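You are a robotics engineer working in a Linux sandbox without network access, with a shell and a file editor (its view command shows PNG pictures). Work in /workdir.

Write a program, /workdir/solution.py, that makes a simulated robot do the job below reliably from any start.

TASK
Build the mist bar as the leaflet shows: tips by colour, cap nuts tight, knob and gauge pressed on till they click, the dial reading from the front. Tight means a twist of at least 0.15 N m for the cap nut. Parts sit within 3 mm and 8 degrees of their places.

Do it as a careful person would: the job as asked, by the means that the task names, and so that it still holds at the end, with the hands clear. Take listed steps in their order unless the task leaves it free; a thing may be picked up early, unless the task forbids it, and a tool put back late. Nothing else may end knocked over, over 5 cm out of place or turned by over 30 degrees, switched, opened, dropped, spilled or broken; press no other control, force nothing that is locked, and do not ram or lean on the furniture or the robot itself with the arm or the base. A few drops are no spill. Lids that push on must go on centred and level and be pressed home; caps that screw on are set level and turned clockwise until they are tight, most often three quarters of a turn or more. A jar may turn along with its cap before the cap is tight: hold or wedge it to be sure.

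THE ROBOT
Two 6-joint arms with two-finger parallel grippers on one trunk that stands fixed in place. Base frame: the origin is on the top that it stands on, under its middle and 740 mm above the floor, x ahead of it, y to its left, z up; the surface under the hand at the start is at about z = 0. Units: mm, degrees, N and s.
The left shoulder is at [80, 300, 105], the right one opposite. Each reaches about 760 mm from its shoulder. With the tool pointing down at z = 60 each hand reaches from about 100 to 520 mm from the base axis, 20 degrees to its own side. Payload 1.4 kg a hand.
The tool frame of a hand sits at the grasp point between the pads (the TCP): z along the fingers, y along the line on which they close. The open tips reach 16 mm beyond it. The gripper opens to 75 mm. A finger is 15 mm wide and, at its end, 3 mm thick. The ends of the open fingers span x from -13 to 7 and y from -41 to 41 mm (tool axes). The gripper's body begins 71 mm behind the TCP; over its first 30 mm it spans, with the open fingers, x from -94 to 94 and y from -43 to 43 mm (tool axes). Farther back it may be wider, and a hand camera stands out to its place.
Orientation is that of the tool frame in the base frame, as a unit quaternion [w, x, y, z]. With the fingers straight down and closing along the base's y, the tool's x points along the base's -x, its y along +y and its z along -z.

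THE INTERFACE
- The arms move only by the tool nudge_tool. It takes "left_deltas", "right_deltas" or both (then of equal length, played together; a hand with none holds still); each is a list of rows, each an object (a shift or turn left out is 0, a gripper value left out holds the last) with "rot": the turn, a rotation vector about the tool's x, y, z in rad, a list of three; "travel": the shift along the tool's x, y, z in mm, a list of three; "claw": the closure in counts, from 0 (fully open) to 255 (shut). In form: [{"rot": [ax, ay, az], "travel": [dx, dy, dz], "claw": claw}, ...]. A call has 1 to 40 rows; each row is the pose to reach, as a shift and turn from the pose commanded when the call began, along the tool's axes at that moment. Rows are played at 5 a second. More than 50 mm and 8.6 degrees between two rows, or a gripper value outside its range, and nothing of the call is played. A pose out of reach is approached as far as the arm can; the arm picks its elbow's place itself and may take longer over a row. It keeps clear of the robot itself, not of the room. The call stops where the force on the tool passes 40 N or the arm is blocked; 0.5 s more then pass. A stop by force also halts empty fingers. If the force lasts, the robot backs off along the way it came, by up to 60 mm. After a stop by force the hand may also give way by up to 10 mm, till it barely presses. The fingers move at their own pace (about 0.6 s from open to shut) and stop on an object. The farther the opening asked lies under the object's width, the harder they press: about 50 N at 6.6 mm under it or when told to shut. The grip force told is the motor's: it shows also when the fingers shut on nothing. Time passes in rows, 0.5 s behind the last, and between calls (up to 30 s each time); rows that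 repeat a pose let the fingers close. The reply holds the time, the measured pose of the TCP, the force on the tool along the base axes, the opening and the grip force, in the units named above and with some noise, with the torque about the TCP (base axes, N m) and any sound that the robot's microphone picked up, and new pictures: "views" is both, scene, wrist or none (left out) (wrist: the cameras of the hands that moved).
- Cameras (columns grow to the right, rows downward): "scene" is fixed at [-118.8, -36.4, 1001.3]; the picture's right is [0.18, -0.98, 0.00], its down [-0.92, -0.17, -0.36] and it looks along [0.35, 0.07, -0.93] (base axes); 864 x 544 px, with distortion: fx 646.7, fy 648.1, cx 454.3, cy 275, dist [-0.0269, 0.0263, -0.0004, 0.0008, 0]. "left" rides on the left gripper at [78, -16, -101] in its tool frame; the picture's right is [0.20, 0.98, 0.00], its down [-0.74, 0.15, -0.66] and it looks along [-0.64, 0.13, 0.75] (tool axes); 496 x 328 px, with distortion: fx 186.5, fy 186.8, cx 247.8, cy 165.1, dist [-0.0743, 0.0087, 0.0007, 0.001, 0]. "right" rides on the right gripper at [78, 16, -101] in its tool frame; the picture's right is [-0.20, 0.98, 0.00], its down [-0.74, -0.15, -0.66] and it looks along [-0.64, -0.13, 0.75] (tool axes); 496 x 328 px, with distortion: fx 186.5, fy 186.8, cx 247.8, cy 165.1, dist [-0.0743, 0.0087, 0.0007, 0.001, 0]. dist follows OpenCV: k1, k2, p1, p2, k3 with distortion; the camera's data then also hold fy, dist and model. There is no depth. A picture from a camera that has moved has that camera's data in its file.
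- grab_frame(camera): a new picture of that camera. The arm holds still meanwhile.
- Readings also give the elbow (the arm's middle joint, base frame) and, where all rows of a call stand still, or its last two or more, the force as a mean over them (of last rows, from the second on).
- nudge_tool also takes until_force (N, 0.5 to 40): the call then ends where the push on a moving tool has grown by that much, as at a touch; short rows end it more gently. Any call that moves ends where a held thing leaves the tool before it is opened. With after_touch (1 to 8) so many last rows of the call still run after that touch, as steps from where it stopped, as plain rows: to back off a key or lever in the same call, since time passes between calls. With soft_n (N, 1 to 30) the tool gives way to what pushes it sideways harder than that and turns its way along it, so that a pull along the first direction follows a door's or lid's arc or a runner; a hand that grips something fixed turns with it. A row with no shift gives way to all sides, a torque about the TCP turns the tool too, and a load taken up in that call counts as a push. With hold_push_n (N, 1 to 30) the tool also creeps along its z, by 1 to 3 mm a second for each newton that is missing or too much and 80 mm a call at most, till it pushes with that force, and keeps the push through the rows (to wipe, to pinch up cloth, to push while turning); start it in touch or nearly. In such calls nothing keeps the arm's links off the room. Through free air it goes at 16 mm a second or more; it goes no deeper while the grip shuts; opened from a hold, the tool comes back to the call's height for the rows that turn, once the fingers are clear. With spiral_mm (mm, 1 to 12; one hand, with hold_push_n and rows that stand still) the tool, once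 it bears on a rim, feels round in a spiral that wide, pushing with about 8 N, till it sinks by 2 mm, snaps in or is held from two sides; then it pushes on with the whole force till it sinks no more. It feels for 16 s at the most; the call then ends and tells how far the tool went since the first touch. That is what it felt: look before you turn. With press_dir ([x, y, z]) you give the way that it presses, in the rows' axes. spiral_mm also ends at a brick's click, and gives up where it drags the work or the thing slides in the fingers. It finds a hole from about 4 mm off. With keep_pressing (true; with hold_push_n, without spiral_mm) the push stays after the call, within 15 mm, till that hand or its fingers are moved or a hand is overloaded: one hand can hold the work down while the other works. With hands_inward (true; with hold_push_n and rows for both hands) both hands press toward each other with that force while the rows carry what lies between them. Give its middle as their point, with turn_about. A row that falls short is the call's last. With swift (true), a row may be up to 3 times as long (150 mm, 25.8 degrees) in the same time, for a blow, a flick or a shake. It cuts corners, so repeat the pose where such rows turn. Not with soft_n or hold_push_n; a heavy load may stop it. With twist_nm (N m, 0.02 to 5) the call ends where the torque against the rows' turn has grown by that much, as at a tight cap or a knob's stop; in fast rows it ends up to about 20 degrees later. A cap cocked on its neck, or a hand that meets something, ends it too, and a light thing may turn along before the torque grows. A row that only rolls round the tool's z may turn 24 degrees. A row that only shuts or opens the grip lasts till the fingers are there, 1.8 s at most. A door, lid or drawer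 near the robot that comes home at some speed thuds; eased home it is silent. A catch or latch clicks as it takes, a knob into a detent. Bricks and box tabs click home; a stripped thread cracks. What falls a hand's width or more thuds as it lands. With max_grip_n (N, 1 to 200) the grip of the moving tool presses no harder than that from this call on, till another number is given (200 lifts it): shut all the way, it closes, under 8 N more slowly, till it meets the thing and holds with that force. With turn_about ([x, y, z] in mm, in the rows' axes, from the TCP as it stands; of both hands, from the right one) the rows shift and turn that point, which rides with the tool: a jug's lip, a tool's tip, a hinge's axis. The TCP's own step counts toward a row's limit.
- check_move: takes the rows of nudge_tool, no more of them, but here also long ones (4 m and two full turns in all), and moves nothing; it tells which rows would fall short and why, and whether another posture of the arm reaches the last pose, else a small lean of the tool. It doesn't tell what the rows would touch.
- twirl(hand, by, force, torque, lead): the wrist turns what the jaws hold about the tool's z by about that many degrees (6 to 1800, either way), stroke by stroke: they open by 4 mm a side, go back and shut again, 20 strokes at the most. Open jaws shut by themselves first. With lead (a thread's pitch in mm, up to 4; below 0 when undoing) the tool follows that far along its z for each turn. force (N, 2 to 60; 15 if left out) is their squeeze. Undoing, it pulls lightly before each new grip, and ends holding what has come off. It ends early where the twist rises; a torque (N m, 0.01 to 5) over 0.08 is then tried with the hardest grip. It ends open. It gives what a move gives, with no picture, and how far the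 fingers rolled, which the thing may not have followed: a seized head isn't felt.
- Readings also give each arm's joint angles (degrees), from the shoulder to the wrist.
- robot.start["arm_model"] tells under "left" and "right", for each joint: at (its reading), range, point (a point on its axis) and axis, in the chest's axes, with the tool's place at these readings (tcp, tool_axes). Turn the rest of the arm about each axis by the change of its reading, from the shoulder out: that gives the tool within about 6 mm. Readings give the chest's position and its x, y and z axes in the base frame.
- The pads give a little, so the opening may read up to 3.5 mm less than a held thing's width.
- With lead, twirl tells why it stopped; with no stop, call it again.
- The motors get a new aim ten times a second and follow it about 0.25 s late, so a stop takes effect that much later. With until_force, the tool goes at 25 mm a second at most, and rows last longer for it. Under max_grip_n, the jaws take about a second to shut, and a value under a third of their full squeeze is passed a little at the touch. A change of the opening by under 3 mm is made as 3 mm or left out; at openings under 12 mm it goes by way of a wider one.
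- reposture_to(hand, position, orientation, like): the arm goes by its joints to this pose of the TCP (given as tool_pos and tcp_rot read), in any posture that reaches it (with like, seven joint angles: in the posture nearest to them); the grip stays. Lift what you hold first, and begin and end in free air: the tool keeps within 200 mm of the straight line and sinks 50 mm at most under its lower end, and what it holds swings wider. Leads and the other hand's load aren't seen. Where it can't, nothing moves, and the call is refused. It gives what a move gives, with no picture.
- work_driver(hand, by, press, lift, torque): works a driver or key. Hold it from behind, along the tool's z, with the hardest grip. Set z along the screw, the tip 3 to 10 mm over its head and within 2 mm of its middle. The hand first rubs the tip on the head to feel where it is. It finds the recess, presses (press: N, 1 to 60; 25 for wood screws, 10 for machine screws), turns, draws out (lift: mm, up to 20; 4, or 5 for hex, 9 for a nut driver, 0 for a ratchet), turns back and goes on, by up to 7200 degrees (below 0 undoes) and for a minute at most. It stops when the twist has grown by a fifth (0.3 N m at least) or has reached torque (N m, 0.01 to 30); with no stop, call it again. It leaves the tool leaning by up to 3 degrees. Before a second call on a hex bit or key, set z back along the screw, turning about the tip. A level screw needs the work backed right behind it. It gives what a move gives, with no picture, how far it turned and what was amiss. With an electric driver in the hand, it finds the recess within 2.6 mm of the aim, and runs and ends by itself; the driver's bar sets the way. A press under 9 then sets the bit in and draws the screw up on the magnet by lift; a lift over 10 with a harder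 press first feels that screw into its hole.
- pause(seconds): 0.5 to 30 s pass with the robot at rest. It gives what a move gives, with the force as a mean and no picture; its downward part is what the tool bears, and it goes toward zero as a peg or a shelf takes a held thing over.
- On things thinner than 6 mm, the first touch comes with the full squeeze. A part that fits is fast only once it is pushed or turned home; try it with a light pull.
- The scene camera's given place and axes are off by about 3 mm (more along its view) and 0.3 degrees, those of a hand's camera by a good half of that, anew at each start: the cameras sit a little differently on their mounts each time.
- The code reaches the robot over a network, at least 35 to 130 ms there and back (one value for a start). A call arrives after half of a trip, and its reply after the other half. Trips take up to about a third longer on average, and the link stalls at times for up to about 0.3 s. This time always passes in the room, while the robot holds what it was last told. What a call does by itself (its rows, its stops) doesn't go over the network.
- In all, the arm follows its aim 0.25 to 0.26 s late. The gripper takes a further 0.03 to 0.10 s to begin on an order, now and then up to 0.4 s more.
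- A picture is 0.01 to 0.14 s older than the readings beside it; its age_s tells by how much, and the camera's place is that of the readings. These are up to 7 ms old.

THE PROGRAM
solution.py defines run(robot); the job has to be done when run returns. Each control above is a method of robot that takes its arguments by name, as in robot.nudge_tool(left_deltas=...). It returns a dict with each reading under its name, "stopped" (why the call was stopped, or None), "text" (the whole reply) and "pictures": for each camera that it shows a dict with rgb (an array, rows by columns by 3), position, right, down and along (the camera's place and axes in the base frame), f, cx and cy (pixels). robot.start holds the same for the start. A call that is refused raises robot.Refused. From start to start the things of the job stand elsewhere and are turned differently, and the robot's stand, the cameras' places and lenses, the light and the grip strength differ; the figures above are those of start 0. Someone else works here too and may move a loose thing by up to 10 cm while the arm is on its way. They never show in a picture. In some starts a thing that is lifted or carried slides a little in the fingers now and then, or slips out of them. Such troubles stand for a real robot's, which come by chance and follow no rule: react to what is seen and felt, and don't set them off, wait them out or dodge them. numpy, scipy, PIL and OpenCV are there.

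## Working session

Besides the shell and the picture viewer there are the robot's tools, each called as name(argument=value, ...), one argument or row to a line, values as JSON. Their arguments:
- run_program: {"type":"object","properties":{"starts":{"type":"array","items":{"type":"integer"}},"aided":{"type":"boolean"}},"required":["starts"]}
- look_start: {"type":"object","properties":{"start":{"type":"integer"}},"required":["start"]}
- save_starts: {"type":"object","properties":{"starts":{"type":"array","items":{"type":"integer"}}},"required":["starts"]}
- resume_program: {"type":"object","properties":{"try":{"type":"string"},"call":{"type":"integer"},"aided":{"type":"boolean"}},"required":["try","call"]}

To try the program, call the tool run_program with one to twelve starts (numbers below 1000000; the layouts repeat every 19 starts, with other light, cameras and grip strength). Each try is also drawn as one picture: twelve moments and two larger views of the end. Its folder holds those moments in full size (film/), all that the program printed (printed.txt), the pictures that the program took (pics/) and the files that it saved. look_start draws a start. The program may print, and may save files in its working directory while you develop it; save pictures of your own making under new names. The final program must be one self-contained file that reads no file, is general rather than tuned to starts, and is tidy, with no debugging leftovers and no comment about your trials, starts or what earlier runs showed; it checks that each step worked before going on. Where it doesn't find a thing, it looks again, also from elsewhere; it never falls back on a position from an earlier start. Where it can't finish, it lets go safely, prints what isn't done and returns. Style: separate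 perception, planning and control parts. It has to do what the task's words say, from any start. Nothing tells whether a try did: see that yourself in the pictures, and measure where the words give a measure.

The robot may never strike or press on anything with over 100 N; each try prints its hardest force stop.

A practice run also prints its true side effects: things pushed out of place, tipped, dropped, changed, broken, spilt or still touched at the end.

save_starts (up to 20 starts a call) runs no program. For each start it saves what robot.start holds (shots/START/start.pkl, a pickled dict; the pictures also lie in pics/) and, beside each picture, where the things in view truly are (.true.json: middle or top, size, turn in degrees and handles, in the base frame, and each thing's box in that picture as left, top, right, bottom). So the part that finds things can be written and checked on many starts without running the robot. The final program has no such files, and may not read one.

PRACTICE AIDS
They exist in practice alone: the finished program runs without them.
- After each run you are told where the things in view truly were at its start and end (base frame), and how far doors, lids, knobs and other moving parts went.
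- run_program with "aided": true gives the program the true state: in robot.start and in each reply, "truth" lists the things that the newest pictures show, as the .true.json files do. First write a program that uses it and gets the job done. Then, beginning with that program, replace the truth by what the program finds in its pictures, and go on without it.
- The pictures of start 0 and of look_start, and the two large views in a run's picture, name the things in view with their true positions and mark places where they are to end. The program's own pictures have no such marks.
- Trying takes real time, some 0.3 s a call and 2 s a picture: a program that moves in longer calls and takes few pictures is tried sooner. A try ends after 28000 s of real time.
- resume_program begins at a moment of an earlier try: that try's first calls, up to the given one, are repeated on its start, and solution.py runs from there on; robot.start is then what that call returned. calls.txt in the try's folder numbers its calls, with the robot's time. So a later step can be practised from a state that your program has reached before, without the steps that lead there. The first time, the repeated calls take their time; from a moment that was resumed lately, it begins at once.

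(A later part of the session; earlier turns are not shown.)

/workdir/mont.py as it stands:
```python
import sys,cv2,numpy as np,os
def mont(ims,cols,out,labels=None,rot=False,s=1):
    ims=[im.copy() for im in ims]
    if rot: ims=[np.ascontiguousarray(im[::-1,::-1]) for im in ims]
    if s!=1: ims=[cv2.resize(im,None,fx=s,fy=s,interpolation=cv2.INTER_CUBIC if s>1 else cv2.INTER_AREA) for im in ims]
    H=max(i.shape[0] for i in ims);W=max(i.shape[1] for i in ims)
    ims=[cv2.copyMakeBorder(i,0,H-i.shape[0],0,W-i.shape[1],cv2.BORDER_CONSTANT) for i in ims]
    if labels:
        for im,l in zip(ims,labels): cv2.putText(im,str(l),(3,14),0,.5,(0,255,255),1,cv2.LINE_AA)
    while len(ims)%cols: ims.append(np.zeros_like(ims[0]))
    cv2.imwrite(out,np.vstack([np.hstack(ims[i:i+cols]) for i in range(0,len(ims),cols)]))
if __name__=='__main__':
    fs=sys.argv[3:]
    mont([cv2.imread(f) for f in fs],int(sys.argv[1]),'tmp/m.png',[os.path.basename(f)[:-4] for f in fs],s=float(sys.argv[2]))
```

```bash
cd /workdir; cat runs/022*/log.txt
```

```text
start [376.5, 101.3, 67.1] 28.2 [0.4, -0.4, 0.7] [-0.02, -0.02, 0.02] 31.2 12.1 ([377.0, 100.0, 51.0], 81.0) 
grip25 [376.2, 101.2, 67.1] 28.3 [-2.4, 1.4, 0.7] [0.02, -0.02, -0.03] 30.9 23.9 ([377.0, 100.0, 51.0], 81.0) 
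2 [376.0, 101.0, 67.1] 27.9 [-2.3, 1.8, 0.4] [0.02, -0.05, 0.19] 30.9 23.8 ([377.0, 100.0, 51.0], 81.0) 
2 [376.0, 100.8, 67.2] 26.7 [-2.2, 0.2, 0.8] [0.29, -0.04, 0.25] 31.2 23.1 ([377.0, 100.0, 51.0], 80.0) 
3 [376.0, 101.0, 67.2] 24.2 [-1.9, 0.5, -0.2] [0.23, 0.0, 0.28] 31.2 23.7 ([377.0, 100.0, 51.0], 78.0) 
5 [376.6, 101.1, 67.3] 19.9 [0.8, -0.2, -0.1] [0.16, 0.02, 0.27] 31.2 24.8 ([377.0, 100.0, 51.0], 77.0) 
8 [377.6, 101.4, 67.8] 12.1 [2.3, -1.5, 0.4] [0.2, 0.01, 0.28] 31.2 24.7 ([377.0, 100.0, 51.0], 76.0) 
pause [377.7, 101.3, 67.7] 11.8 [2.6, 0.4, -0.5] [0.03, 0.03, 0.23] 31.2 24.4 ([377.0, 100.0, 51.0], 76.0) 
grip35 [377.7, 101.3, 67.7] 11.7 [3.1, 0.5, 0.4] [-0.14, 0.07, 0.22] 31.2 29.6 ([377.0, 100.0, 51.0], 76.0) 
2 [377.7, 101.4, 67.8] 10.3 [-0.8, 1.4, -0.6] [-0.03, 0.03, 0.24] 31.2 29.7 ([377.0, 100.0, 51.0], 75.0) 
2 [377.9, 101.4, 67.8] 8.6 [-0.4, 1.5, -0.1] [0.14, -0.02, 0.28] 31.2 28.9 ([377.0, 100.0, 51.0], 75.0) 
3 [378.4, 101.2, 68.0] 5.5 [-1.1, 0.6, -0.7] [-0.22, -0.02, 0.19] 30.9 28.3 ([377.0, 100.0, 51.0], 74.0) 
5 [379.3, 100.6, 68.3] 1.1 [3.7, -1.5, 0.7] [-0.04, 0.01, 0.19] 30.6 26.0 ([377.0, 100.0, 51.0], 74.0) 
8 [380.3, 100.2, 68.4] -4.9 [-0.2, 0.6, 0.0] [0.04, -0.26, 0.36] 30.3 29.0 ([377.0, 100.0, 51.0], 71.0) 
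pause [380.3, 100.2, 68.5] -5.6 [0.0, 1.1, 0.3] [-0.08, -0.09, 0.26] 30.3 29.2 ([377.0, 100.0, 51.0], 70.0) 
grip200 [380.4, 100.1, 68.5] -5.7 [2.2, 1.2, -1.2] [-0.05, 0.0, 0.27] 30.0 49.7 ([377.0, 100.0, 51.0], 70.0) 
2 [380.5, 99.9, 68.6] -6.4 [1.6, -0.2, 0.6] [-0.05, -0.1, 0.39] 30.0 49.0 ([377.0, 100.0, 51.0], 69.0) 
2 [380.2, 100.2, 68.4] -7.8 [-3.4, 1.9, -0.3] [-0.03, -0.34, 0.52] 30.0 50.0 ([377.0, 100.0, 51.0], 68.0) 
3 [380.6, 99.9, 68.5] -9.9 [2.1, -1.6, 0.8] [0.01, -0.28, 0.56] 30.0 49.3 ([377.0, 100.0, 51.0], 65.0) 
5 [380.7, 99.8, 68.7] -14.0 [1.7, -0.8, 0.2] [-0.09, -0.23, 0.68] 30.3 49.9 ([377.0, 100.0, 51.0], 61.0) 
8 [380.3, 99.8, 68.9] -20.3 [1.2, 0.7, -1.1] [-0.21, -0.12, 0.83] 30.3 49.6 ([377.0, 100.0, 51.0], 55.0) 
pause [380.5, 99.8, 68.9] -22.0 [-1.0, 0.6, 0.4] [-0.09, -0.37, 0.55] 30.3 50.1 ([377.0, 100.0, 51.0], 53.0) 
```

```bash
cd /workdir && ls && wc -l src/* && cat build.sh && cat ed.py && cat dev_solution.py && cat devkit.py
```

```text
__pycache__
build.sh
cal0.py
crop.py
dev0.py
dev_solution.py
devkit.py
ed.py
final.py
kin0.py
lab.py
lastpics.py
mist.py
mont.py
pics
runs
shots
solution.py
src
start0
t1.py
t10.py
t11.py
t12.py
t13.py
t14.py
t15.py
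t16.py
t17.py
t18.py
t2.py
t3.py
t4.py
t5.py
t6.py
t7.py
t8.py
t9.py
tmp
u1.py
u10.py
u11.py
u2.py
u3.py
u4.py
u5.py
u6.py
u7.py
u8.py
u9.py
v1.py
v2.py
v3.py
v4.py
v5.py
vis0.py
w1.py
w2.py
w3.py
w4.py
w5.py
w6.py
   249 src/a_geometry.py
   220 src/b_models.py
   280 src/c_pictures.py
   152 src/d_calibration.py
   386 src/e_things.py
   229 src/f_planning.py
   159 src/g_control.py
    87 src/h_skills.py
   234 src/i_handling.py
    66 src/j_job.py
  2062 total
#!/bin/bash
cd /workdir && cat src/[a-z]_*.py > mist.py && grep -v '#DEV' mist.py > final.py
def edit(p,*pairs):
    p=p if '/' in p or p.endswith('.py') else __import__('glob').glob(f'/workdir/src/{p}_*.py')[0]
    s=open(p).read()
    for a,b in pairs:
        if isinstance(a,tuple):
            assert s.count(a[0])==1,(p,a[0],s.count(a[0]))
            i=s.index(a[0]);j=s.index(a[1],i) if a[1] else len(s);s=s[:i]+b+s[j:]
        else:
            assert s.count(a)==1,(p,a,s.count(a))
            s=s.replace(a,b)
    open(p,'w').write(s)
import sys
sys.path.insert(0,'/workdir')
import devkit,mist
def run(robot):
    r=devkit.begin(robot)
    try: mist.run(r)
    finally: devkit.end()
"""development only: recording wrapper, replay helpers, drawing"""
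import pickle,os,time,glob
import numpy as np,cv2
import mist
from mist import *
from mont import mont
np.set_printoptions(precision=2,suppress=True,linewidth=190)
class Rec:
    def __init__(s,robot): s.r=robot;s.start=robot.start;s.log=[('start',{},robot.start)];s.Refused=robot.Refused
    def __getattr__(s,name):
        def f(**k):
            o=getattr(s.r,name)(**k);s.log.append((name,{a:b for a,b in k.items() if 'deltas' not in a}|{'hand':k.get('hand') or ('left' if 'left_deltas' in k else 'right')},o));return o
        return f
    def save(s,name='log.pkl'): pickle.dump(s.log,open(name,'wb'))
    def truth(s): return merged_truth(s.log)
NAME={'green strainer':STRAINER,'black seal':SEAL,'cap nut':NUT,'brass valve spool':SPOOL,'orange valve knob':KNOB,'pressure gauge':GAUGE,**{c+' spray tip':TIPS[c] for c in TIPS}}
def merged_truth(log):
    T=[]
    for n,k,o in log:
        for t in o.get('truth') or []:
            T=[u for u in T if not(u['name']==t['name'] and (norm(np.array(u['centre'])-t['centre'])<8 or t['name'] not in('green strainer','black seal','cap nut')))]+[t]
    return T
class Fake:
    def __init__(s,start): s.start=start
def replay(path):
    log=pickle.load(open(path,'rb'));hands={h:Hand(Fake(log[0][2]),h) for h in('left','right')};pics=[]
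    for h in hands.values(): h.picture.side=h.side;h.picture.call=0;pics.append(h.picture)
    for i,(n,k,o) in enumerate(log[1:],1):
        if 'left_tool_pos' in o:
            h=hands[k['hand']];h.take_in(o)
            if h.picture: h.picture.side=h.side;h.picture.call=i;pics.append(h.picture)
    return log,hands,pics
def draw(p,items,s=3,around=None,size=40,flip=True):
    im=cv2.resize(np.clip(p.rgb[...,::-1]*(125/p.table_colour[1]),0,255).astype('u1'),None,fx=s,fy=s,interpolation=cv2.INTER_CUBIC)
    for solid,T in items:
        if not p.lens.shows(p.pixels(apply(T,solid.middle)),-30): continue
        for u in outline_of(p,solid,T,[]).pixels: cv2.circle(im,tuple(int(v) for v in np.round(((u+.5)*s-.5)*8)),4,(255,0,255),-1,cv2.LINE_AA,3)
    if around is not None:
        c=p.pixels(around).round().astype(int).clip(size,[495-size,327-size]);im=im[(c[1]-size)*s:(c[1]+size)*s,(c[0]-size)*s:(c[0]+size)*s]
    return im[::-1,::-1] if flip else im
def rim_fit(items):
    """items: (picture, shape, frame, others); prints dr,dz per rim"""
    from collections import defaultdict
    A=defaultdict(list)
    for p,sh,F,oth in items:
        o=outline_of(p,sh,F,oth)
        if len(o.pixels)<8: continue
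        off,w=edge_offsets(p,o.pixels,o.normals,2.0)
        rr=norm(o.points[:,:2],axis=1);rad_=np.c_[unit(o.points[:,:2]),0*rr]
        jr=((p.pixels(apply(F,o.points+.01*rad_))-o.pixels)*o.normals).sum(1)/.01
        jz=((p.pixels(apply(F,o.points+.01*Z_AXIS))-o.pixels)*o.normals).sum(1)/.01
        for i in range(len(rr)):
            m=np.flatnonzero((abs(sh.profile[:,0]-rr[i])<1e-3)&(abs(sh.profile[:,1]-o.points[i,2])<1e-3))
            if len(m): A['rim',*map(float,sh.profile[m[0]])].append((jr[i],jz[i],off[i],w[i]))
            else: A['side',float(round(rr[i])),0].append((jr[i],0,off[i],w[i]))
    for k,a in sorted(A.items()):
        a=np.array(a);x=np.zeros(2)
        for _ in range(10):
            w=a[:,3]/(1+((a[:,2]-a[:,:2]@x)/.5)**2);N=a[:,:2].T@(w[:,None]*a[:,:2])+.01*np.eye(2);x=np.linalg.solve(N,a[:,:2].T@(w*a[:,2]))
        if len(a)>20: print('   ',k,'n',len(a),'w%.2f'%a[:,3].mean(),'dr,dz',x)
def cached_scene(k):
    d=pickle.load(open(f'/workdir/tmp/scene{k}.pkl','rb'));hands={h:Hand(Fake(d['start']),h) for h in('left','right')}
    for s,h in hands.items(): h.arm.errors=d['errors'][s];h.arm.side=s
    sc=Scene([h.arm for h in hands.values()])
    sc.bar=Fixture([(b,pose()) for b in BAR_BLOCKS]+list(zip(PORT_SHAPES,map(pose,PORT_PLACES))),d['bar']);sc.leaflet=Fixture([(LEAFLET_BLOCK,pose())],d['leaf'])
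    sc.boards=[Fixture(BOARD_BLOCKS+BOARD_LAYOUTS[i].pegs,p,BOARD_LAYOUTS[i]) for p,i in d['boards']];sc.loose=[Part(KINDS[i],p,1.5) for i,p in d['parts']];sc.bare_table=d['bare'];sc.patch_colours=TIP_COLOURS
    return hands,sc
def yt(T):
    yaw=heading_of(np.cross(T[:3,1],Z_AXIS));z=T[:3,2]
    return '%d/%d'%(round(deg(yaw)),round(deg(np.arctan2(z[:2]@(np.cos(yaw),np.sin(yaw)),-z[2]))))
def truth_of(r,kind,near):
    T=[t for t in (r.log[-1][2].get('truth') or []) if NAME.get(t['name']) is kind]
    if not T: return None
    t=min(T,key=lambda t:norm(np.array(t['centre'])-near));return t
def tstr(r,kind,near):
    t=truth_of(r,kind,near)
    return 'T?' if t is None or norm(np.array(t['centre'])-near)>40 else 'T%s t%d z%s'%(np.round(np.array(t['centre'])-near,1).tolist(),t['tilt'],t['foot_top_z'])

AIMS=[]
def log_aims():
    old=Hand.play
    def play(s,path,*a,**k):
        before=s.joints.copy();ok=old(s,path,*a,**k);r=s.reply
        AIMS.append(dict(side=s.side,before=before,aim=np.array(path[-1]),q=s.joints.copy(),F=r[s.side+'_force'],M=r.get(s.side+'_mean force'),T=r[s.side+'_ft_torque'],ok=ok,k=list(k),t=r['time_s'],n=len(path)))
        return ok
    Hand.play=play

class Replay:
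    Refused=RuntimeError
    def __init__(s,path): s.log=pickle.load(open(path,'rb'));s.start=s.log[0][2];s.i=0
    def __getattr__(s,name):
        def f(**k):
            s.i+=1;assert s.log[s.i][0]==name,(s.i,name,s.log[s.i][0]);return s.log[s.i][2]
        return f
def calibrated(path,n=27):
    log,hands,pics=replay(path);sv=[p for p in pics if p.call<n]
    sc=Scene([h.arm for h in hands.values()]);sc.calibrate(sv);sc.find_fixtures(sv);sc.find_parts(sv);sc.refine_calibration(sv)
    return log,hands,{p.call:p for p in pics},sc

class Dev: r=None;log=None;shots=[]
def trace(*a): print(*[x for x in a if x is not None],file=Dev.log,flush=True)
def local(hand,v):
    y=unit(hand.tool[:3,1]*(1,1,0));x=np.cross(y,Z_AXIS);return '(%.1f %.1f %.1f)'%(v@x,v@y,v[2])
def truth(kind,near,hand=None):
    t=truth_of(Dev.r,kind,near)
    if t is None or norm(np.array(t['centre'])-near)>40: return 'T?'
    d=np.array(t['centre'])-near
    return 'T%s t%d z%d-%d'%(local(hand,d-(1.3,.3,0)) if hand else '(%.1f %.1f %.1f)'%tuple(d),t['tilt'],*t['foot_top_z'])
def snap(hand,items,c,tag):
    im=np.ascontiguousarray(draw(hand.look(),items,4,c,36));cv2.putText(im,tag,(3,18),0,.7,(0,255,255),1,cv2.LINE_AA);Dev.shots.append(im)
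def shot(h,port): snap(h.hand,[(h.kind.shape,h.shown[0])],h.shown[0][:3,3],h.kind.name[:6]+' %d'%len(Dev.r.log))
def calls(): return len(Dev.r.log)
def yaw_of(kind,near):
    t=truth_of(Dev.r,kind,near);return t and 'yaw %d'%t['yaw']
def heard(hand): return hand.reply['text'].partition('heard:')[2].split('\n')[0]
def begin(robot):
    Dev.r=Rec(robot);Dev.log=open('log.txt','w')
    for f in(trace,local,truth,shot,snap,yt,calls,yaw_of,heard): setattr(mist,f.__name__,f)
    return Dev.r
def end():
    Dev.r.save()
    if Dev.shots: mont(Dev.shots,10,'shots.png',s=.5)
```

```bash
cd /workdir && cat src/a* src/b* src/c*
```

```text
"""Builds the mist bar with a two-armed robot.

The joint readings are some degrees off, so the program first calibrates both
arms against the bar and then steers each grasp and insertion by the hand cameras.

Parts of this file: geometry, models, perception, planning, control, the job.
Lengths are in mm, angles in radians, and poses are 4 x 4 matrices.
"""
import contextlib
import itertools
from dataclasses import dataclass, field
from functools import cached_property, lru_cache
from operator import itemgetter

import cv2
import numpy as np
from scipy import ndimage
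from scipy.spatial import ConvexHull
from scipy.spatial.transform import Rotation

# =============================================================================
# Geometry
# =============================================================================

X_AXIS, Y_AXIS, Z_AXIS = np.eye(3)
rad, deg, norm = np.radians, np.degrees, np.linalg.norm


def unit(v):
    return v / np.maximum(norm(v, axis=-1, keepdims=True), 1e-12)


def wrap(angle):
    return (angle + np.pi) % (2 * np.pi) - np.pi


def turn(vector):
    """Rotation matrix of a rotation vector."""
    return cv2.Rodrigues(np.asarray(vector, float))[0]


def turn_vector(matrix):
    return Rotation.from_matrix(matrix).as_rotvec()


def turn_onto(a, b):
    """The smallest rotation that takes the unit vector a to the unit vector b."""
    axis = np.cross(a, b)
    if norm(axis) < 1e-9:
        return np.eye(3) if a @ b > 0 else turn(np.pi * unit(np.cross(a, np.roll(a, 1) + 0.1)))
    return turn(unit(axis) * angle_between(a, b))


def angle_between(a, b):
    return np.arctan2(norm(np.cross(a, b)), a @ b)


def heading_of(v):
    return np.arctan2(v[..., 1], v[..., 0])


def squared_up(rows):
    """The rotation whose axes are nearest to three rounded unit vectors."""
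    return Rotation.from_matrix(np.array(rows, float).T).as_matrix()


def pose(position=(0, 0, 0), rotation=None):
    result = np.eye(4)
    result[:3, 3] = position
    if rotation is not None:
        result[:3, :3] = rotation
    return result


def flat_pose(x, y, yaw, z=0.0):
    return pose((x, y, z), turn(yaw * Z_AXIS))


def inverse(frame):
    return pose(-frame[:3, 3] @ frame[:3, :3], frame[:3, :3].T)


def apply(frame, points):
    return np.asarray(points, float) @ frame[:3, :3].T + frame[:3, 3]


def shifted(frames, shift):
    result = np.array(frames)
    result[..., :3, 3] += shift
    return result


def raised(frames, height):
    return shifted(frames, height * Z_AXIS)


def moved(frame, step):
    """The frame shifted by step[:3] and turned about its own origin by step[3:]."""
    return pose(frame[:3, 3] + step[:3], turn(step[3:]) @ frame[:3, :3])


def step_between(start, end):
    """The step for which moved(start, step) is end."""
    return np.r_[end[:3, 3] - start[:3, 3], turn_vector(end[:3, :3] @ start[:3, :3].T)]


def flat_distance(a, b):
    return norm(np.asarray(a)[..., :2] - np.asarray(b)[..., :2], axis=-1)


def points_along(start, end, gap):
    """Points about `gap` apart between two ends, and their common direction."""
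    count = max(1, int(round(norm(end - start) / gap)))
    share = (np.arange(count)[:, None] + 0.5) / count
    return start + share * (end - start), np.tile(unit(end - start), (count, 1))


def jacobian(function, x, delta=1e-4):
    value = function(x)
    return value, np.stack([(function(x + e) - value) / delta for e in delta * np.eye(len(x))], -1)


class Turned:
    """A solid of revolution about z.

    Each row of the profile is a radius, a height and the material of the band
    that leads there from the row before.
    """

    def __init__(self, *rows):
        self.profile = np.array([row[:2] for row in rows], float)
        self.materials = [row[2] for row in rows[1:]]
        self.radius = self.profile[:, 0].max()
        self.bottom, self.top = self.profile[:, 1].min(), self.profile[:, 1].max()
        self.middle = np.array([0, 0, (self.bottom + self.top) / 2])
        self.bound = np.hypot(self.radius, (self.top - self.bottom) / 2)
        (r0, z0), (r1, z1) = self.profile[:-1].T, self.profile[1:].T
        z1 = np.where(z1 == z0, z0 + 0.01, z1)  # a flat ring counts as a very flat cone
        self.slope = (r1 - r0) / (z1 - z0)
        self.start = r0, z0
        self.span = np.minimum(z0, z1), np.maximum(z0, z1)

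    def cast(self, eye, rays):
        """Distance along each unit ray to the surface (inf for a miss), and the band hit."""
        level = self.start[0] + self.slope * (eye[2] - self.start[1])
        rise = self.slope * rays[:, 2:]
        a = (rays[:, :2] ** 2).sum(1, keepdims=True) - rise ** 2
        b = (rays[:, :2] @ eye[:2])[:, None] - level * rise
        with np.errstate(invalid="ignore", divide="ignore"):
            root = np.sqrt(b * b - a * (eye[:2] @ eye[:2] - level ** 2))
            distance = np.stack([-b - root, -b + root]) / a
            height = eye[2] + distance * rays[:, 2:]
            hit = (distance > 0) & (height >= self.span[0]) & (height <= self.span[1])
        distance = np.where(hit, distance, np.inf).min(0)
        return distance.min(1), distance.argmin(1)

    def edges(self, eye, gap):
        """Points and directions along the rims, and along the silhouette as seen from `eye`."""
        pieces = []
        for r, z in np.unique(self.profile[self.profile[:, 0] > 1], axis=0):
            angle = np.linspace(0, 2 * np.pi, max(8, int(2 * np.pi * r / gap)), endpoint=False)
            ring = np.c_[np.cos(angle), np.sin(angle), 0 * angle]
            pieces.append((r * ring + z * Z_AXIS, np.cross(Z_AXIS, ring)))
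        aside = max(norm(eye[:2]), 1e-6)
        for (r0, z0), (r1, z1) in zip(self.profile, self.profile[1:]):
            lean = (r0 + (r1 - r0) * (eye[2] - z0) / (z1 - z0)) / aside if z1 - z0 > 1.5 else 1
            if abs(lean) < 0.95:
                for angle in heading_of(eye) + np.arccos(lean) * np.array([-1, 1]):
                    out = np.array([np.cos(angle), np.sin(angle), 0])
                    pieces.append(points_along(r0 * out + z0 * Z_AXIS, r1 * out + z1 * Z_AXIS,
                                               gap * norm(eye) / aside))
        return tuple(map(np.vstack, zip(*pieces)))

    def rests(self):
        """The ways in which it can rest on a level surface: its axis' lean and its middle's height."""
        section = np.vstack([self.profile, self.profile * (-1, 1)]) - (0, self.middle[2])
        hull = ConvexHull(section)
        for ends, (out, up, offset) in zip(section[hull.simplices], hull.equations):
            reach = ends @ (-up, out)
            if out > -1e-6 and min(-reach.min(), reach.max()) > 0.22 * -offset:
                yield abs(np.arctan2(out, -up)), -offset

    def distance(self, points):
        """Signed distance from the enclosing cylinder."""
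        beside = norm(points[..., :2], axis=-1) - self.radius
        beyond = np.abs(points[..., 2] - self.middle[2]) - (self.top - self.bottom) / 2
        return np.maximum(beside, beyond)


class Convex:
    """The convex hull of some corners."""

    def __init__(self, corners):
        self.corners = np.array(corners, float)
        self.hull = ConvexHull(self.corners)
        self.planes = np.unique(self.hull.equations.round(6), axis=0)
        self.middle = self.corners.mean(0)
        self.bound = norm(self.corners - self.middle, axis=1).max()

    def cast(self, eye, rays):
        slope = rays @ self.planes[:, :3].T
        with np.errstate(invalid="ignore", divide="ignore"):
            distance = -(self.planes[:, :3] @ eye + self.planes[:, 3]) / slope
        enter = np.where(slope < 0, distance, -np.inf).max(1)
        leave = np.where(slope >= 0, distance, np.inf).min(1)
        return np.where((enter < leave) & (enter > 0), enter, np.inf), np.zeros(len(rays), int)

    def edges(self, eye, gap):
        """Points and directions along the silhouette as seen from `eye`."""
        facing = self.hull.equations[:, :3] @ eye + self.hull.equations[:, 3] > 0
        faces, sides = np.nonzero(facing[:, None] & ~facing[self.hull.neighbors])
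        pieces = [points_along(*self.corners[np.delete(self.hull.simplices[face], side)], gap)
                  for face, side in zip(faces, sides)]
        return tuple(map(np.vstack, zip(*pieces)))

    def distance(self, points):
        """Signed distance from the nearest face's plane."""
        return (points @ self.planes[:, :3].T + self.planes[:, 3]).max(-1)

    def surface(self, gap):
        """Points that cover the surface, at most about `gap` apart."""
        points = [self.corners[self.hull.vertices]]
        for triangle in self.corners[self.hull.simplices]:
            count = int(np.ceil(norm(triangle - np.roll(triangle, 1, 0), axis=1).max() / gap))
            weights = [(i, j, count - i - j) for i in range(count + 1) for j in range(count + 1 - i)]
            points.append(np.array(weights) @ triangle / count)
        points = np.vstack(points)
        _, kept = np.unique((points / gap).round(), axis=0, return_index=True)
        return np.vstack([self.corners[self.hull.vertices], points[kept]])


def box(xs, ys, zs):
    return Convex(list(itertools.product(xs, ys, zs)))


def cylinder(radius, height):
    return Turned((0, 0), (radius, 0, None), (radius, height, None), (0, height, None))


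def clearances(points, solids, most=30.0):
    """The distance of each point from some solids, each given with its pose; `most` if it is farther."""
    flat = points.reshape(-1, 3)
    least, low, high = np.full(len(flat), most), flat.min(0), flat.max(0)
    for solid, frame in solids:
        middle, reach = apply(frame, solid.middle), solid.bound + most
        if norm(middle - middle.clip(low, high)) < reach:
            near = np.flatnonzero(((flat - middle) ** 2).sum(1) < reach ** 2)
            least[near] = np.minimum(least[near], solid.distance(apply(inverse(frame), flat[near])))
    return least.reshape(points.shape[:-1])


# =============================================================================
# Models of the parts, the fixtures and the robot
# =============================================================================

@dataclass(frozen=True)
class Grip:
    """How the fingers take a part."""
    height: float   # of the place where the pads take it, from its foot
    depth: float    # how far the fingertips reach beyond that place
    width: float
    force: float


@dataclass(frozen=True)
class Fit:
    """The heights of a part's foot on its way onto the bar."""
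    entry: float    # where it stands on a rim if it is off centre
    release: float  # where the hand lets go
    seat: float


@dataclass(frozen=True, eq=False)
class Kind:
    """A kind of part. Its frame has z along its axis, from its foot up."""
    name: str
    count: int
    colour: str     # the material by which it is found
    grip: Grip
    fit: Fit
    shape: Turned


TIP_COLOURS = ("red", "yellow", "blue")
TIPS = {colour: Kind(colour + " tip", 1, colour, Grip(10, 3, 11.5, 25), Fit(62, 57, 57), Turned(
    (0, 12), (3.6, 12, colour), (3.6, 0, colour), (8.4, 0, colour), (8.4, 2.5, colour), (5.6, 2.5, colour),
    (5.6, 14, colour), (3.7, 17.8, colour), (0, 17.8, colour))) for colour in TIP_COLOURS}
STRAINER = Kind("strainer", 3, "green", Grip(24.5, 5, 17, 25), Fit(48, 33, 26), Turned(
    (0, 0), (4.3, 0, "steel"), (5.8, 1.6, "steel"), (5.8, 21.2, "steel"), (8.3, 21.2, "green"), (8.3, 26.6, "green"),
    (3.4, 26.6, "green"), (3.3, 34.8, "green"), (0, 34.8, "green")))
SEAL = Kind("seal", 3, "black", Grip(2, 1.8, 17, 14), Fit(62, 54, 53), Turned(
    (3.7, 0), (8.5, 0, "black"), (8.5, 3.7, "black"), (3.7, 3.7, "black"), (3.7, 0, "black")))
NUT = Kind("cap nut", 3, "black", Grip(18, 5, 32, 30), Fit(48, 41, 37.5), Turned(
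    (11.5, 0), (15.7, 0, "black"), (15.7, 24.7, "black"), (6, 24.7, "black"), (6, 22, "black"), (11.5, 22, "black"),
    (11.5, 0, "black")))
SPOOL = Kind("spool", 1, "brass", Grip(21, 5, 14, 30), Fit(48, 35, 22), Turned(
    (0, 0), (5.5, 0, "brass"), (6.9, 3, "brass"), (6.9, 25.7, "brass"), (3, 25.7, "brass"), (3, 38, "brass"),
    (0, 38, "brass")))
KNOB = Kind("knob", 1, "orange", Grip(11, 6, 34, 45), Fit(60, 48, 48), Turned(
    (0, 0), (17, 0, "orange"), (17, 15, "orange"), (16, 17.5, "orange"), (0, 17.5, "orange")))
GAUGE = Kind("gauge", 1, "white", Grip(30, 8, 40, 45), Fit(48, 34, 34), Turned(
    (0, 0), (5, 0, "brass"), (5, 14, "brass"), (8, 14, "brass"), (8, 22, "brass"), (19.8, 22, "steel"),
    (19.8, 37.5, "steel"), (0, 37.5, "white")))
NEEDLE_ANGLE = rad(133)  # from the top of the dial, which is the gauge's x
KINDS = (GAUGE, KNOB, NUT, STRAINER, *TIPS.values(), SPOOL, SEAL)

# The bar's frame lies on the table under its middle, with x away from the robot.
BAR_TOP, PORT_TOP = 33.0, 47.0
VALVE_PORT, NOZZLE_PORTS, GAUGE_PORT = 0, (1, 2, 3), 4
PORT_PLACES = np.array([(7, y, PORT_TOP) for y in (125, 60, 0, -60, -125)])
PORT_SHAPES = [Turned(foot, (*shoulder, "brass"), (bore, 0, "brass"), (bore, -30, "brass")) for foot, shoulder, bore in (
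    ((12.3, -14), (12.3, -0.2), 7.7), *[((11, -12.3), (10.2, 1.5), 6.5)] * 3, ((12.3, -14), (12.3, 0), 5.8))]
PATCH_PLACES = np.array([(-18.5, y, BAR_TOP) for y in (60, 0, -60)])
BAR_BLOCKS = [box((-25, 25), (-160, 160), (0, BAR_TOP)), box((16, 62), (82, 102), (0, 46)),
              box((16, 62), (-102, -82), (0, 46)), box((-9, 9), (160, 195), (0, 25))]


@dataclass(frozen=True)
class BoardLayout:
    """What a board carries. Its x runs along its length, and its raised strip lies at positive y."""
    holes: list   # the open ones in the strip
    pegs: list    # each a solid with its pose
    seats: list   # each a kind and where its foot is when the board holds it


BOARD_SIZE, STRIP_TOP = (170, 100), 14
BOARD_BLOCKS = [(box((-85, 85), (-50, 50), (0, 4)), pose()), (box((-85, 85), (6, 50), (0, STRIP_TOP)), pose())]
BOARD_LAYOUTS = [
    BoardLayout([(x, 28, STRIP_TOP) for x in (-55, 0, 55)], [(cylinder(3, 17), pose((x, -26, 0))) for x in (-55, 0, 55)],
                [(SEAL, (x, -26, 12)) for x in (-55, 0, 55)]),
    BoardLayout([(-45, 28, STRIP_TOP)], [(cylinder(3, 12), pose((x, -32, 0))) for x in (-55, 0, 55)],
                [(GAUGE, (40, 28, 4))])]

# The leaflet leans back from its lower edge, which runs along its frame's y.
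LEAFLET_WIDTH = 420
LEAFLET_BLOCK = Convex([(x, y, z) for y in (-LEAFLET_WIDTH / 2, LEAFLET_WIDTH / 2)
                        for x, z in ((0, 0), (195, 0), (130, 265), (195, 265))])

TABLE_HALF_WIDTH = 600  # the bar is in the table's middle
MAST, ARM_FOOT = cylinder(52, 1000), cylinder(56, 160)

# The gripper, in the tool's frame. A finger's pad lies in the plane y = 0.
FINGER_REACH = 15.5
FINGERTIP = [(6.6, 0, 14.8), (-4.8, 0, 15), (6.6, 2.7, 14.8), (-4.8, 2.7, 15),
             (6.6, 0, -12), (-27, 0, -12), (6.8, 7.3, -12), (-12, 7.3, -12)]
FINGER_SHANK = FINGERTIP[4:] + [(7, 0, -62), (-76, 0, -62), (7, 28, -62), (-76, 14, -62)]
FINGERS = {side: [Convex(np.array(corners) * (1, side, 1)) for corners in (FINGERTIP, FINGER_SHANK)]
< truncated lines 348-452 >
...oves, -1, -2) + np.eye(6)
                step = np.linalg.solve(normal, moves @ miss[..., None])[..., 0]
                pinned = ((joints <= limits[0]) & (step < 0)) | ((joints >= limits[1]) & (step > 0))
                if not pinned.any():
                    break
                moves = moves * ~pinned[..., None]
            step /= np.maximum(1, np.abs(step).max(-1, keepdims=True) / 0.4)
            joints = (joints + step).clip(*limits)
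        return joints

    def solve(self, targets, joints=None):
        """Joint readings at which the tool truly comes nearest to the targets."""
        joints = self.posture_for(targets) if joints is None else joints
        targets, (low, high) = shifted(targets, -self.drift(self.errors)), self.usable_limits()
        for rounds in (14, 3):
            error = self.true_joints(joints, self.errors) - joints
            joints = self.solve_read(targets, joints + error, (low + error, high + error), rounds) - error
        return joints


# =============================================================================
# Perception: pictures, colours and outlines
# =============================================================================

# Colours as log(red / green), log(blue / green) and log brightness, each relative to the table's.
PALETTE = [
    ("table", 0.0, 0.0, 0.0), ("table", 0.0, 0.0, -0.5),
    ("grey", 0.31, 0.21, 0.39), ("grey", 0.31, 0.21, 0.15), ("white", 0.34, 0.15, 0.7),
    ("black", 0.32, 0.19, -0.5), ("black", 0.25, 0.14, -1.2), ("steel", 0.17, 0.09, -0.15),
    ("green", -0.4, -0.36, -0.25), ("orange", 0.9, -0.62, 0.0), ("orange", 0.9, -0.62, -0.7),
    ("red", 1.25, 0.1, -0.35), ("blue", -0.1, 0.75, -0.25), ("yellow", 0.48, -1.15, 0.1),
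    ("brass", 0.52, -0.62, -0.1), ("brass", 0.45, -0.7, -0.9), ("brass", 0.15, -0.8, -0.7)]
COLOURS = list(dict.fromkeys(entry[0] for entry in PALETTE))
BRIGHTNESS_WEIGHT = 0.4
# How much a pixel of another colour still speaks for a material.
LOOK_ALIKES = {"yellow": {"brass": 0.7}, "brass": {"yellow": 0.8, "black": 0.3, "steel": 0.2, "orange": 0.4},
               "steel": {"grey": 0.8, "black": 0.6, "white": 0.5, "table": 0.3}, "white": {"grey": 0.3, "steel": 0.2},
               "black": {"steel": 0.3}, "orange": {"brass": 0.4}}


@lru_cache(maxsize=None)
def credit_for(material):
    """For each colour, how well it fits a material, from 0 to 1."""
    return np.array([1.0 if colour == material else LOOK_ALIKES.get(material, {}).get(colour, 0.0)
                     for colour in COLOURS], "f4")


class Lens:
    """Maps between points in a camera's frame and its pixels."""

    def __init__(self, data):
        self.focal = np.array([data["f"], data["fy"]])
        self.centre = np.array([data["cx"], data["cy"]])
        self.distortion = np.array(data["dist"], float)
        self.height, self.width = data["rgb"].shape[:2]
        matrix = np.array([[data["f"], 0, data["cx"]], [0, data["fy"], data["cy"]], [0, 0, 1]])
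        grid = np.mgrid[:self.height, :self.width][::-1].reshape(2, -1).T.astype(float)
        plane = cv2.undistortPoints(grid[:, None], matrix, self.distortion)[:, 0]
        self.rays = unit(np.c_[plane, np.ones(len(plane))]).reshape(self.height, self.width, 3)

    def pixels(self, points):
        depth = np.maximum(points[..., 2], 1e-3)
        x, y = points[..., 0] / depth, points[..., 1] / depth
        k1, k2, p1, p2, k3 = self.distortion
        square = np.minimum(x * x + y * y, 6.0)
        gain = 1 + square * (k1 + square * (k2 + square * k3))
        bent = np.stack([x * gain + 2 * p1 * x * y + p2 * (square + 2 * x * x),
                         y * gain + 2 * p2 * x * y + p1 * (square + 2 * y * y)], -1)
        return bent.clip(-9, 9) * self.focal + self.centre

    def ray(self, pixel):
        return unit(np.array([ndimage.map_coordinates(self.rays[..., i], np.c_[pixel[::-1]], order=1, mode="nearest")[0]
                              for i in range(3)]))

    def shows(self, pixels, margin=0):
        return ((pixels >= margin) & (pixels <= np.array([self.width, self.height]) - 1 - margin)).all(-1)


class Picture:
    """A hand camera's picture. Its pose follows the arm's newest calibration."""

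    def __init__(self, rgb, lens, arm, joints, opening):
        self.rgb, self.lens, self.arm, self.joints, self.opening = rgb, lens, arm, joints, opening
        self.play, self.placed_by = np.zeros(6), None

    @property
    def camera(self):
        if self.placed_by is not self.arm.errors:
            self.placed_by, self.place = self.arm.errors, self.arm.tool(self.joints + self.play) @ self.arm.mount()
        return self.place

    @property
    def tool(self):
        return self.camera @ inverse(self.arm.mount())

    @property
    def eye(self):
        return self.camera[:3, 3]

    def pixels(self, points):
        return self.lens.pixels((np.asarray(points, float) - self.eye) @ self.camera[:3, :3])

    def ray(self, pixel):
        return self.camera[:3, :3] @ self.lens.ray(pixel)

    def at_height(self, pixel, height):
        """The point at that height which the pixel shows."""
        ray = self.ray(pixel)
        return self.eye + ray * (height - self.eye[2]) / min(ray[2], -0.05)

    def mm_per_pixel(self, point):
        return norm(point - self.eye) / self.lens.focal[0]

    def gripper(self):
        tool = self.tool
        return [(solid, tool @ frame) for solid, frame in gripper_solids(self.opening)]

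    @cached_property
    def table_colour(self):
        sample = self.rgb[::3, ::3].reshape(-1, 3).astype("f4")
        greenish = (sample[:, 1] > 1.15 * sample[:, 0]) & (sample[:, 1] > 1.03 * sample[:, 2]) & (sample[:, 1] > 40)
        rough = np.median(sample[greenish], 0) if greenish.sum() > 50 else np.array([80, 112, 92], "f4")
        return rough.astype("f4")

    @cached_property
    def colours(self):
        """The index in COLOURS of each pixel."""
        logs = np.log((cv2.GaussianBlur(self.rgb.astype("f4"), (0, 0), 0.6) + 4) / (self.table_colour + 4))
        features = logs @ np.array([[1, -1, 0], [0, -1, 1], [BRIGHTNESS_WEIGHT / 3] * 3], "f4").T
        samples = np.array([entry[1:] for entry in PALETTE], "f4") * (1, 1, BRIGHTNESS_WEIGHT)
        nearest = (features @ samples.T - (samples ** 2).sum(1) / 2).argmax(-1)
        return np.array([COLOURS.index(entry[0]) for entry in PALETTE], "u1")[nearest]


@lru_cache(maxsize=12)
def smoothed(picture):
    """The picture at a standard brightness, and the products of its gradients."""
    image = cv2.GaussianBlur(picture.rgb.astype("f4"), (0, 0), 0.6) * (110 / picture.table_colour[1])
    across, down = cv2.Sobel(image, cv2.CV_32F, 1, 0) / 8, cv2.Sobel(image, cv2.CV_32F, 0, 1) / 8
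    return image, np.dstack([(across * across).sum(2), (across * down).sum(2), (down * down).sum(2)])


def nearest_hit(eye, rays, solids):
    """Distance along each ray to the first of some solids, each given with its pose."""
    nearest = np.full(len(rays), np.inf)
    for solid, frame in solids:
        towards = apply(frame, solid.middle) - eye
        near = np.flatnonzero(towards @ towards - np.maximum(rays @ towards, 0) ** 2 < solid.bound ** 2)
        if len(near):
            distance, _ = solid.cast(apply(inverse(frame), eye), rays[near] @ frame[:3, :3])
            nearest[near] = np.minimum(nearest[near], distance)
    return nearest


@dataclass
class Outline:
    """The visible edges of a solid at some pose, as a picture should show them."""
    points: np.ndarray    # in the solid's frame
    pixels: np.ndarray
    normals: np.ndarray
    share: float          # of the edges that nothing else hides


def outline_of(picture, solid, frame, others):
    gap = 1.5 * picture.mm_per_pixel(apply(frame, solid.middle))
    points, tangents = solid.edges(apply(inverse(frame), picture.eye), gap)
    placed = apply(frame, points)
    rays, distances = unit(placed - picture.eye), norm(placed - picture.eye, axis=1)
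    pixels = picture.pixels(placed)
    along = unit(picture.pixels(apply(frame, points + 0.01 * tangents)) - pixels)
    own = nearest_hit(picture.eye, rays, [(solid, frame)]) > distances - 1.0
    clear = own & picture.lens.shows(pixels, 5)
    for side in (-1, 1):
        beside = unit(rays + side * 1.2 / picture.lens.focal[0] * picture.camera[:3, 0])
        clear &= nearest_hit(picture.eye, beside, others) > distances - 1.5
    return Outline(points[clear], pixels[clear], along[clear, ::-1] * (1, -1), clear.sum() / max(own.sum(), 1))


def edge_scores(picture, outline, reach):
    """For each whole-pixel shift up to `reach`, how well the picture's edges follow the outline (-1 to 1)."""
    shifts = np.arange(-reach, reach + 1)
    columns, rows = outline.pixels.round().astype(int).T
    products = smoothed(picture)[1][(rows[:, None, None] + shifts[:, None]).clip(0, picture.lens.height - 1),
                                    (columns[:, None, None] + shifts).clip(0, picture.lens.width - 1)]
    x, y = outline.normals.T
    across = np.einsum("nijk,nk->nij", products, np.c_[x * x, 2 * x * y, y * y].astype("f4"))
    whole = products[..., 0] + products[..., 2]
    return ((2 * across - whole) / (whole + 50)).mean(0)


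def edge_offsets(picture, pixels, normals, reach=1.5):
    """How far along its normal the picture's edge lies from each pixel, and how distinct it is (0 to 1)."""
    steps = np.arange(-reach - 1, reach + 1.01, 0.5)
    lines = pixels[:, None] + steps[:, None] * normals[:, None]
    along = 0.6 * normals[:, None, ::-1] * (1, -1)
    profiles = sum(cv2.remap(smoothed(picture)[0], (lines + side * along).astype("f4"), None, cv2.INTER_CUBIC)
                   for side in (-1, 1)) / 2
    slopes = norm(profiles[:, 2:] - profiles[:, :-2], axis=2)
    before, here, after = slopes[:, :-2], slopes[:, 1:-1], slopes[:, 2:]
    merit = np.sqrt(here) * ((here >= before) & (here >= after)) * np.exp(-0.75 * (steps[2:-2] / reach) ** 2)
    best = np.arange(len(pixels)), merit.argmax(1)
    between = 0.25 * (before - after)[best] / np.minimum((before - 2 * here + after)[best], -1e-6)
    weights = ((here[best] - 4) / 14).clip(0, 1) * (merit[best] > 0)
    return steps[2:-2][best[1]] + between.clip(-0.25, 0.25), weights


def colour_scores(picture, shape, frame, others, reach):
    """For each whole-pixel shift up to `reach`, how well the colours fit a part at that pose (up to 1)."""
    middle = apply(frame, shape.middle)
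    size = int(1.5 * shape.bound / picture.mm_per_pixel(middle)) + 4
    column, row = picture.pixels(middle).round().astype(int)
    rows, columns = (np.arange(at - size - reach, at + size + reach + 1).clip(0, count - 1)
                     for at, count in ((row, picture.lens.height), (column, picture.lens.width)))
    inner = np.ix_(rows[reach:len(rows) - reach], columns[reach:len(columns) - reach])
    rays = picture.lens.rays[inner].reshape(-1, 3) @ picture.camera[:3, :3].T
    distance, bands = shape.cast(apply(inverse(frame), picture.eye), rays @ frame[:3, :3])
    square = (2 * size + 1,) * 2
    inside = np.isfinite(distance).reshape(square)
    behind = np.where(np.isfinite(distance), distance - 1.5, norm(middle - picture.eye) + shape.bound)
    free = (nearest_hit(picture.eye, rays, others) > behind).reshape(square)
    shown, seen = inside & free, picture.colours[np.ix_(rows, columns)]
    scores = np.zeros((2 * reach + 1,) * 2, "f4")
    for material in set(shape.materials):
        mine = (np.array(shape.materials)[bands] == material).reshape(square) & shown
        weights = mine.astype("f4")
        if material != "steel":
            weights -= 0.8 * (ndimage.binary_dilation(mine, iterations=4) & free
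                              & ~ndimage.binary_dilation(inside))
        scores += cv2.matchTemplate(credit_for(material)[seen], weights, cv2.TM_CCORR)
    return scores / max(shown.sum(), 1)


@dataclass
class Sighting:
    """Where a picture shows the middle of a solid."""
    picture: Picture
    point: np.ndarray       # where that middle was expected
    pixel: np.ndarray
    precision: np.ndarray   # inverse covariance of the pixel
    edge_score: float
    colour_score: float
    share: float

    @property
    def score(self):
        return self.edge_score + self.colour_score


def sight(picture, solid, frame, others, reach, least_share=0.3):
    """Looks for a solid up to `reach` pixels from where it should be; None if too little of it is in view."""
    middle = apply(frame, solid.middle)
    if not picture.lens.shows(picture.pixels(middle), 6):
        return None
    outline = outline_of(picture, solid, frame, others)
    if outline.share < least_share or len(outline.pixels) < 10:
        return None
    edges = edge_scores(picture, outline, reach)
    colours = colour_scores(picture, solid, frame, others, reach) if isinstance(solid, Turned) else 0 * edges
    best = np.unravel_index((edges + colours).argmax(), edges.shape)
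    shift = np.array(best[::-1], float) - reach
    for _ in range(2):
        offsets, weights = edge_offsets(picture, outline.pixels + shift, outline.normals)
        step = np.zeros(2)
        for _ in range(4):
            trust = weights / (1 + ((offsets - outline.normals @ step) / 0.7) ** 2)
            information = outline.normals.T @ (trust[:, None] * outline.normals) + np.eye(2)
            step = np.linalg.solve(information, outline.normals.T @ (trust * offsets))
        shift += step
    precision = np.linalg.inv(0.5 * np.linalg.inv(information) + 0.12 ** 2 * np.eye(2))
    return Sighting(picture, middle, picture.pixels(middle) + shift, precision,
                    float(edges[best]), float(colours[best]), outline.share)


def fitted(picture, shape, frame, others, motions):
    """The pose near `frame` whose outline lies on the picture's edges.

    `motions` are the steps that the pose may take, each of about its likely size.
    """
    amounts = np.zeros(len(motions))
    for reach in (2.5, 1.5, 1.5):
        outline = outline_of(picture, shape, moved(frame, amounts @ motions), others)
        if len(outline.pixels) < 10:
            break
        offsets, weights = edge_offsets(picture, outline.pixels, outline.normals, reach)
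        _, slopes = jacobian(lambda each: (picture.pixels(apply(moved(frame, each @ motions), outline.points))
                                           * outline.normals).sum(1), amounts)
        step = 0 * amounts
        for _ in range(4):
            trust = weights / (1 + ((offsets - slopes @ step) / 0.7) ** 2)
            step = np.linalg.solve(slopes.T @ (trust[:, None] * slopes) + np.eye(len(step)),
                                   slopes.T @ (trust * offsets) - amounts)
        amounts = amounts + step
    return moved(frame, amounts @ motions)


def pivot(frame, point, axis):
    """The step of a frame that turns it about an axis through a point, by the axis' length."""
    return np.r_[np.cross(axis, frame[:3, 3] - point), axis]
```

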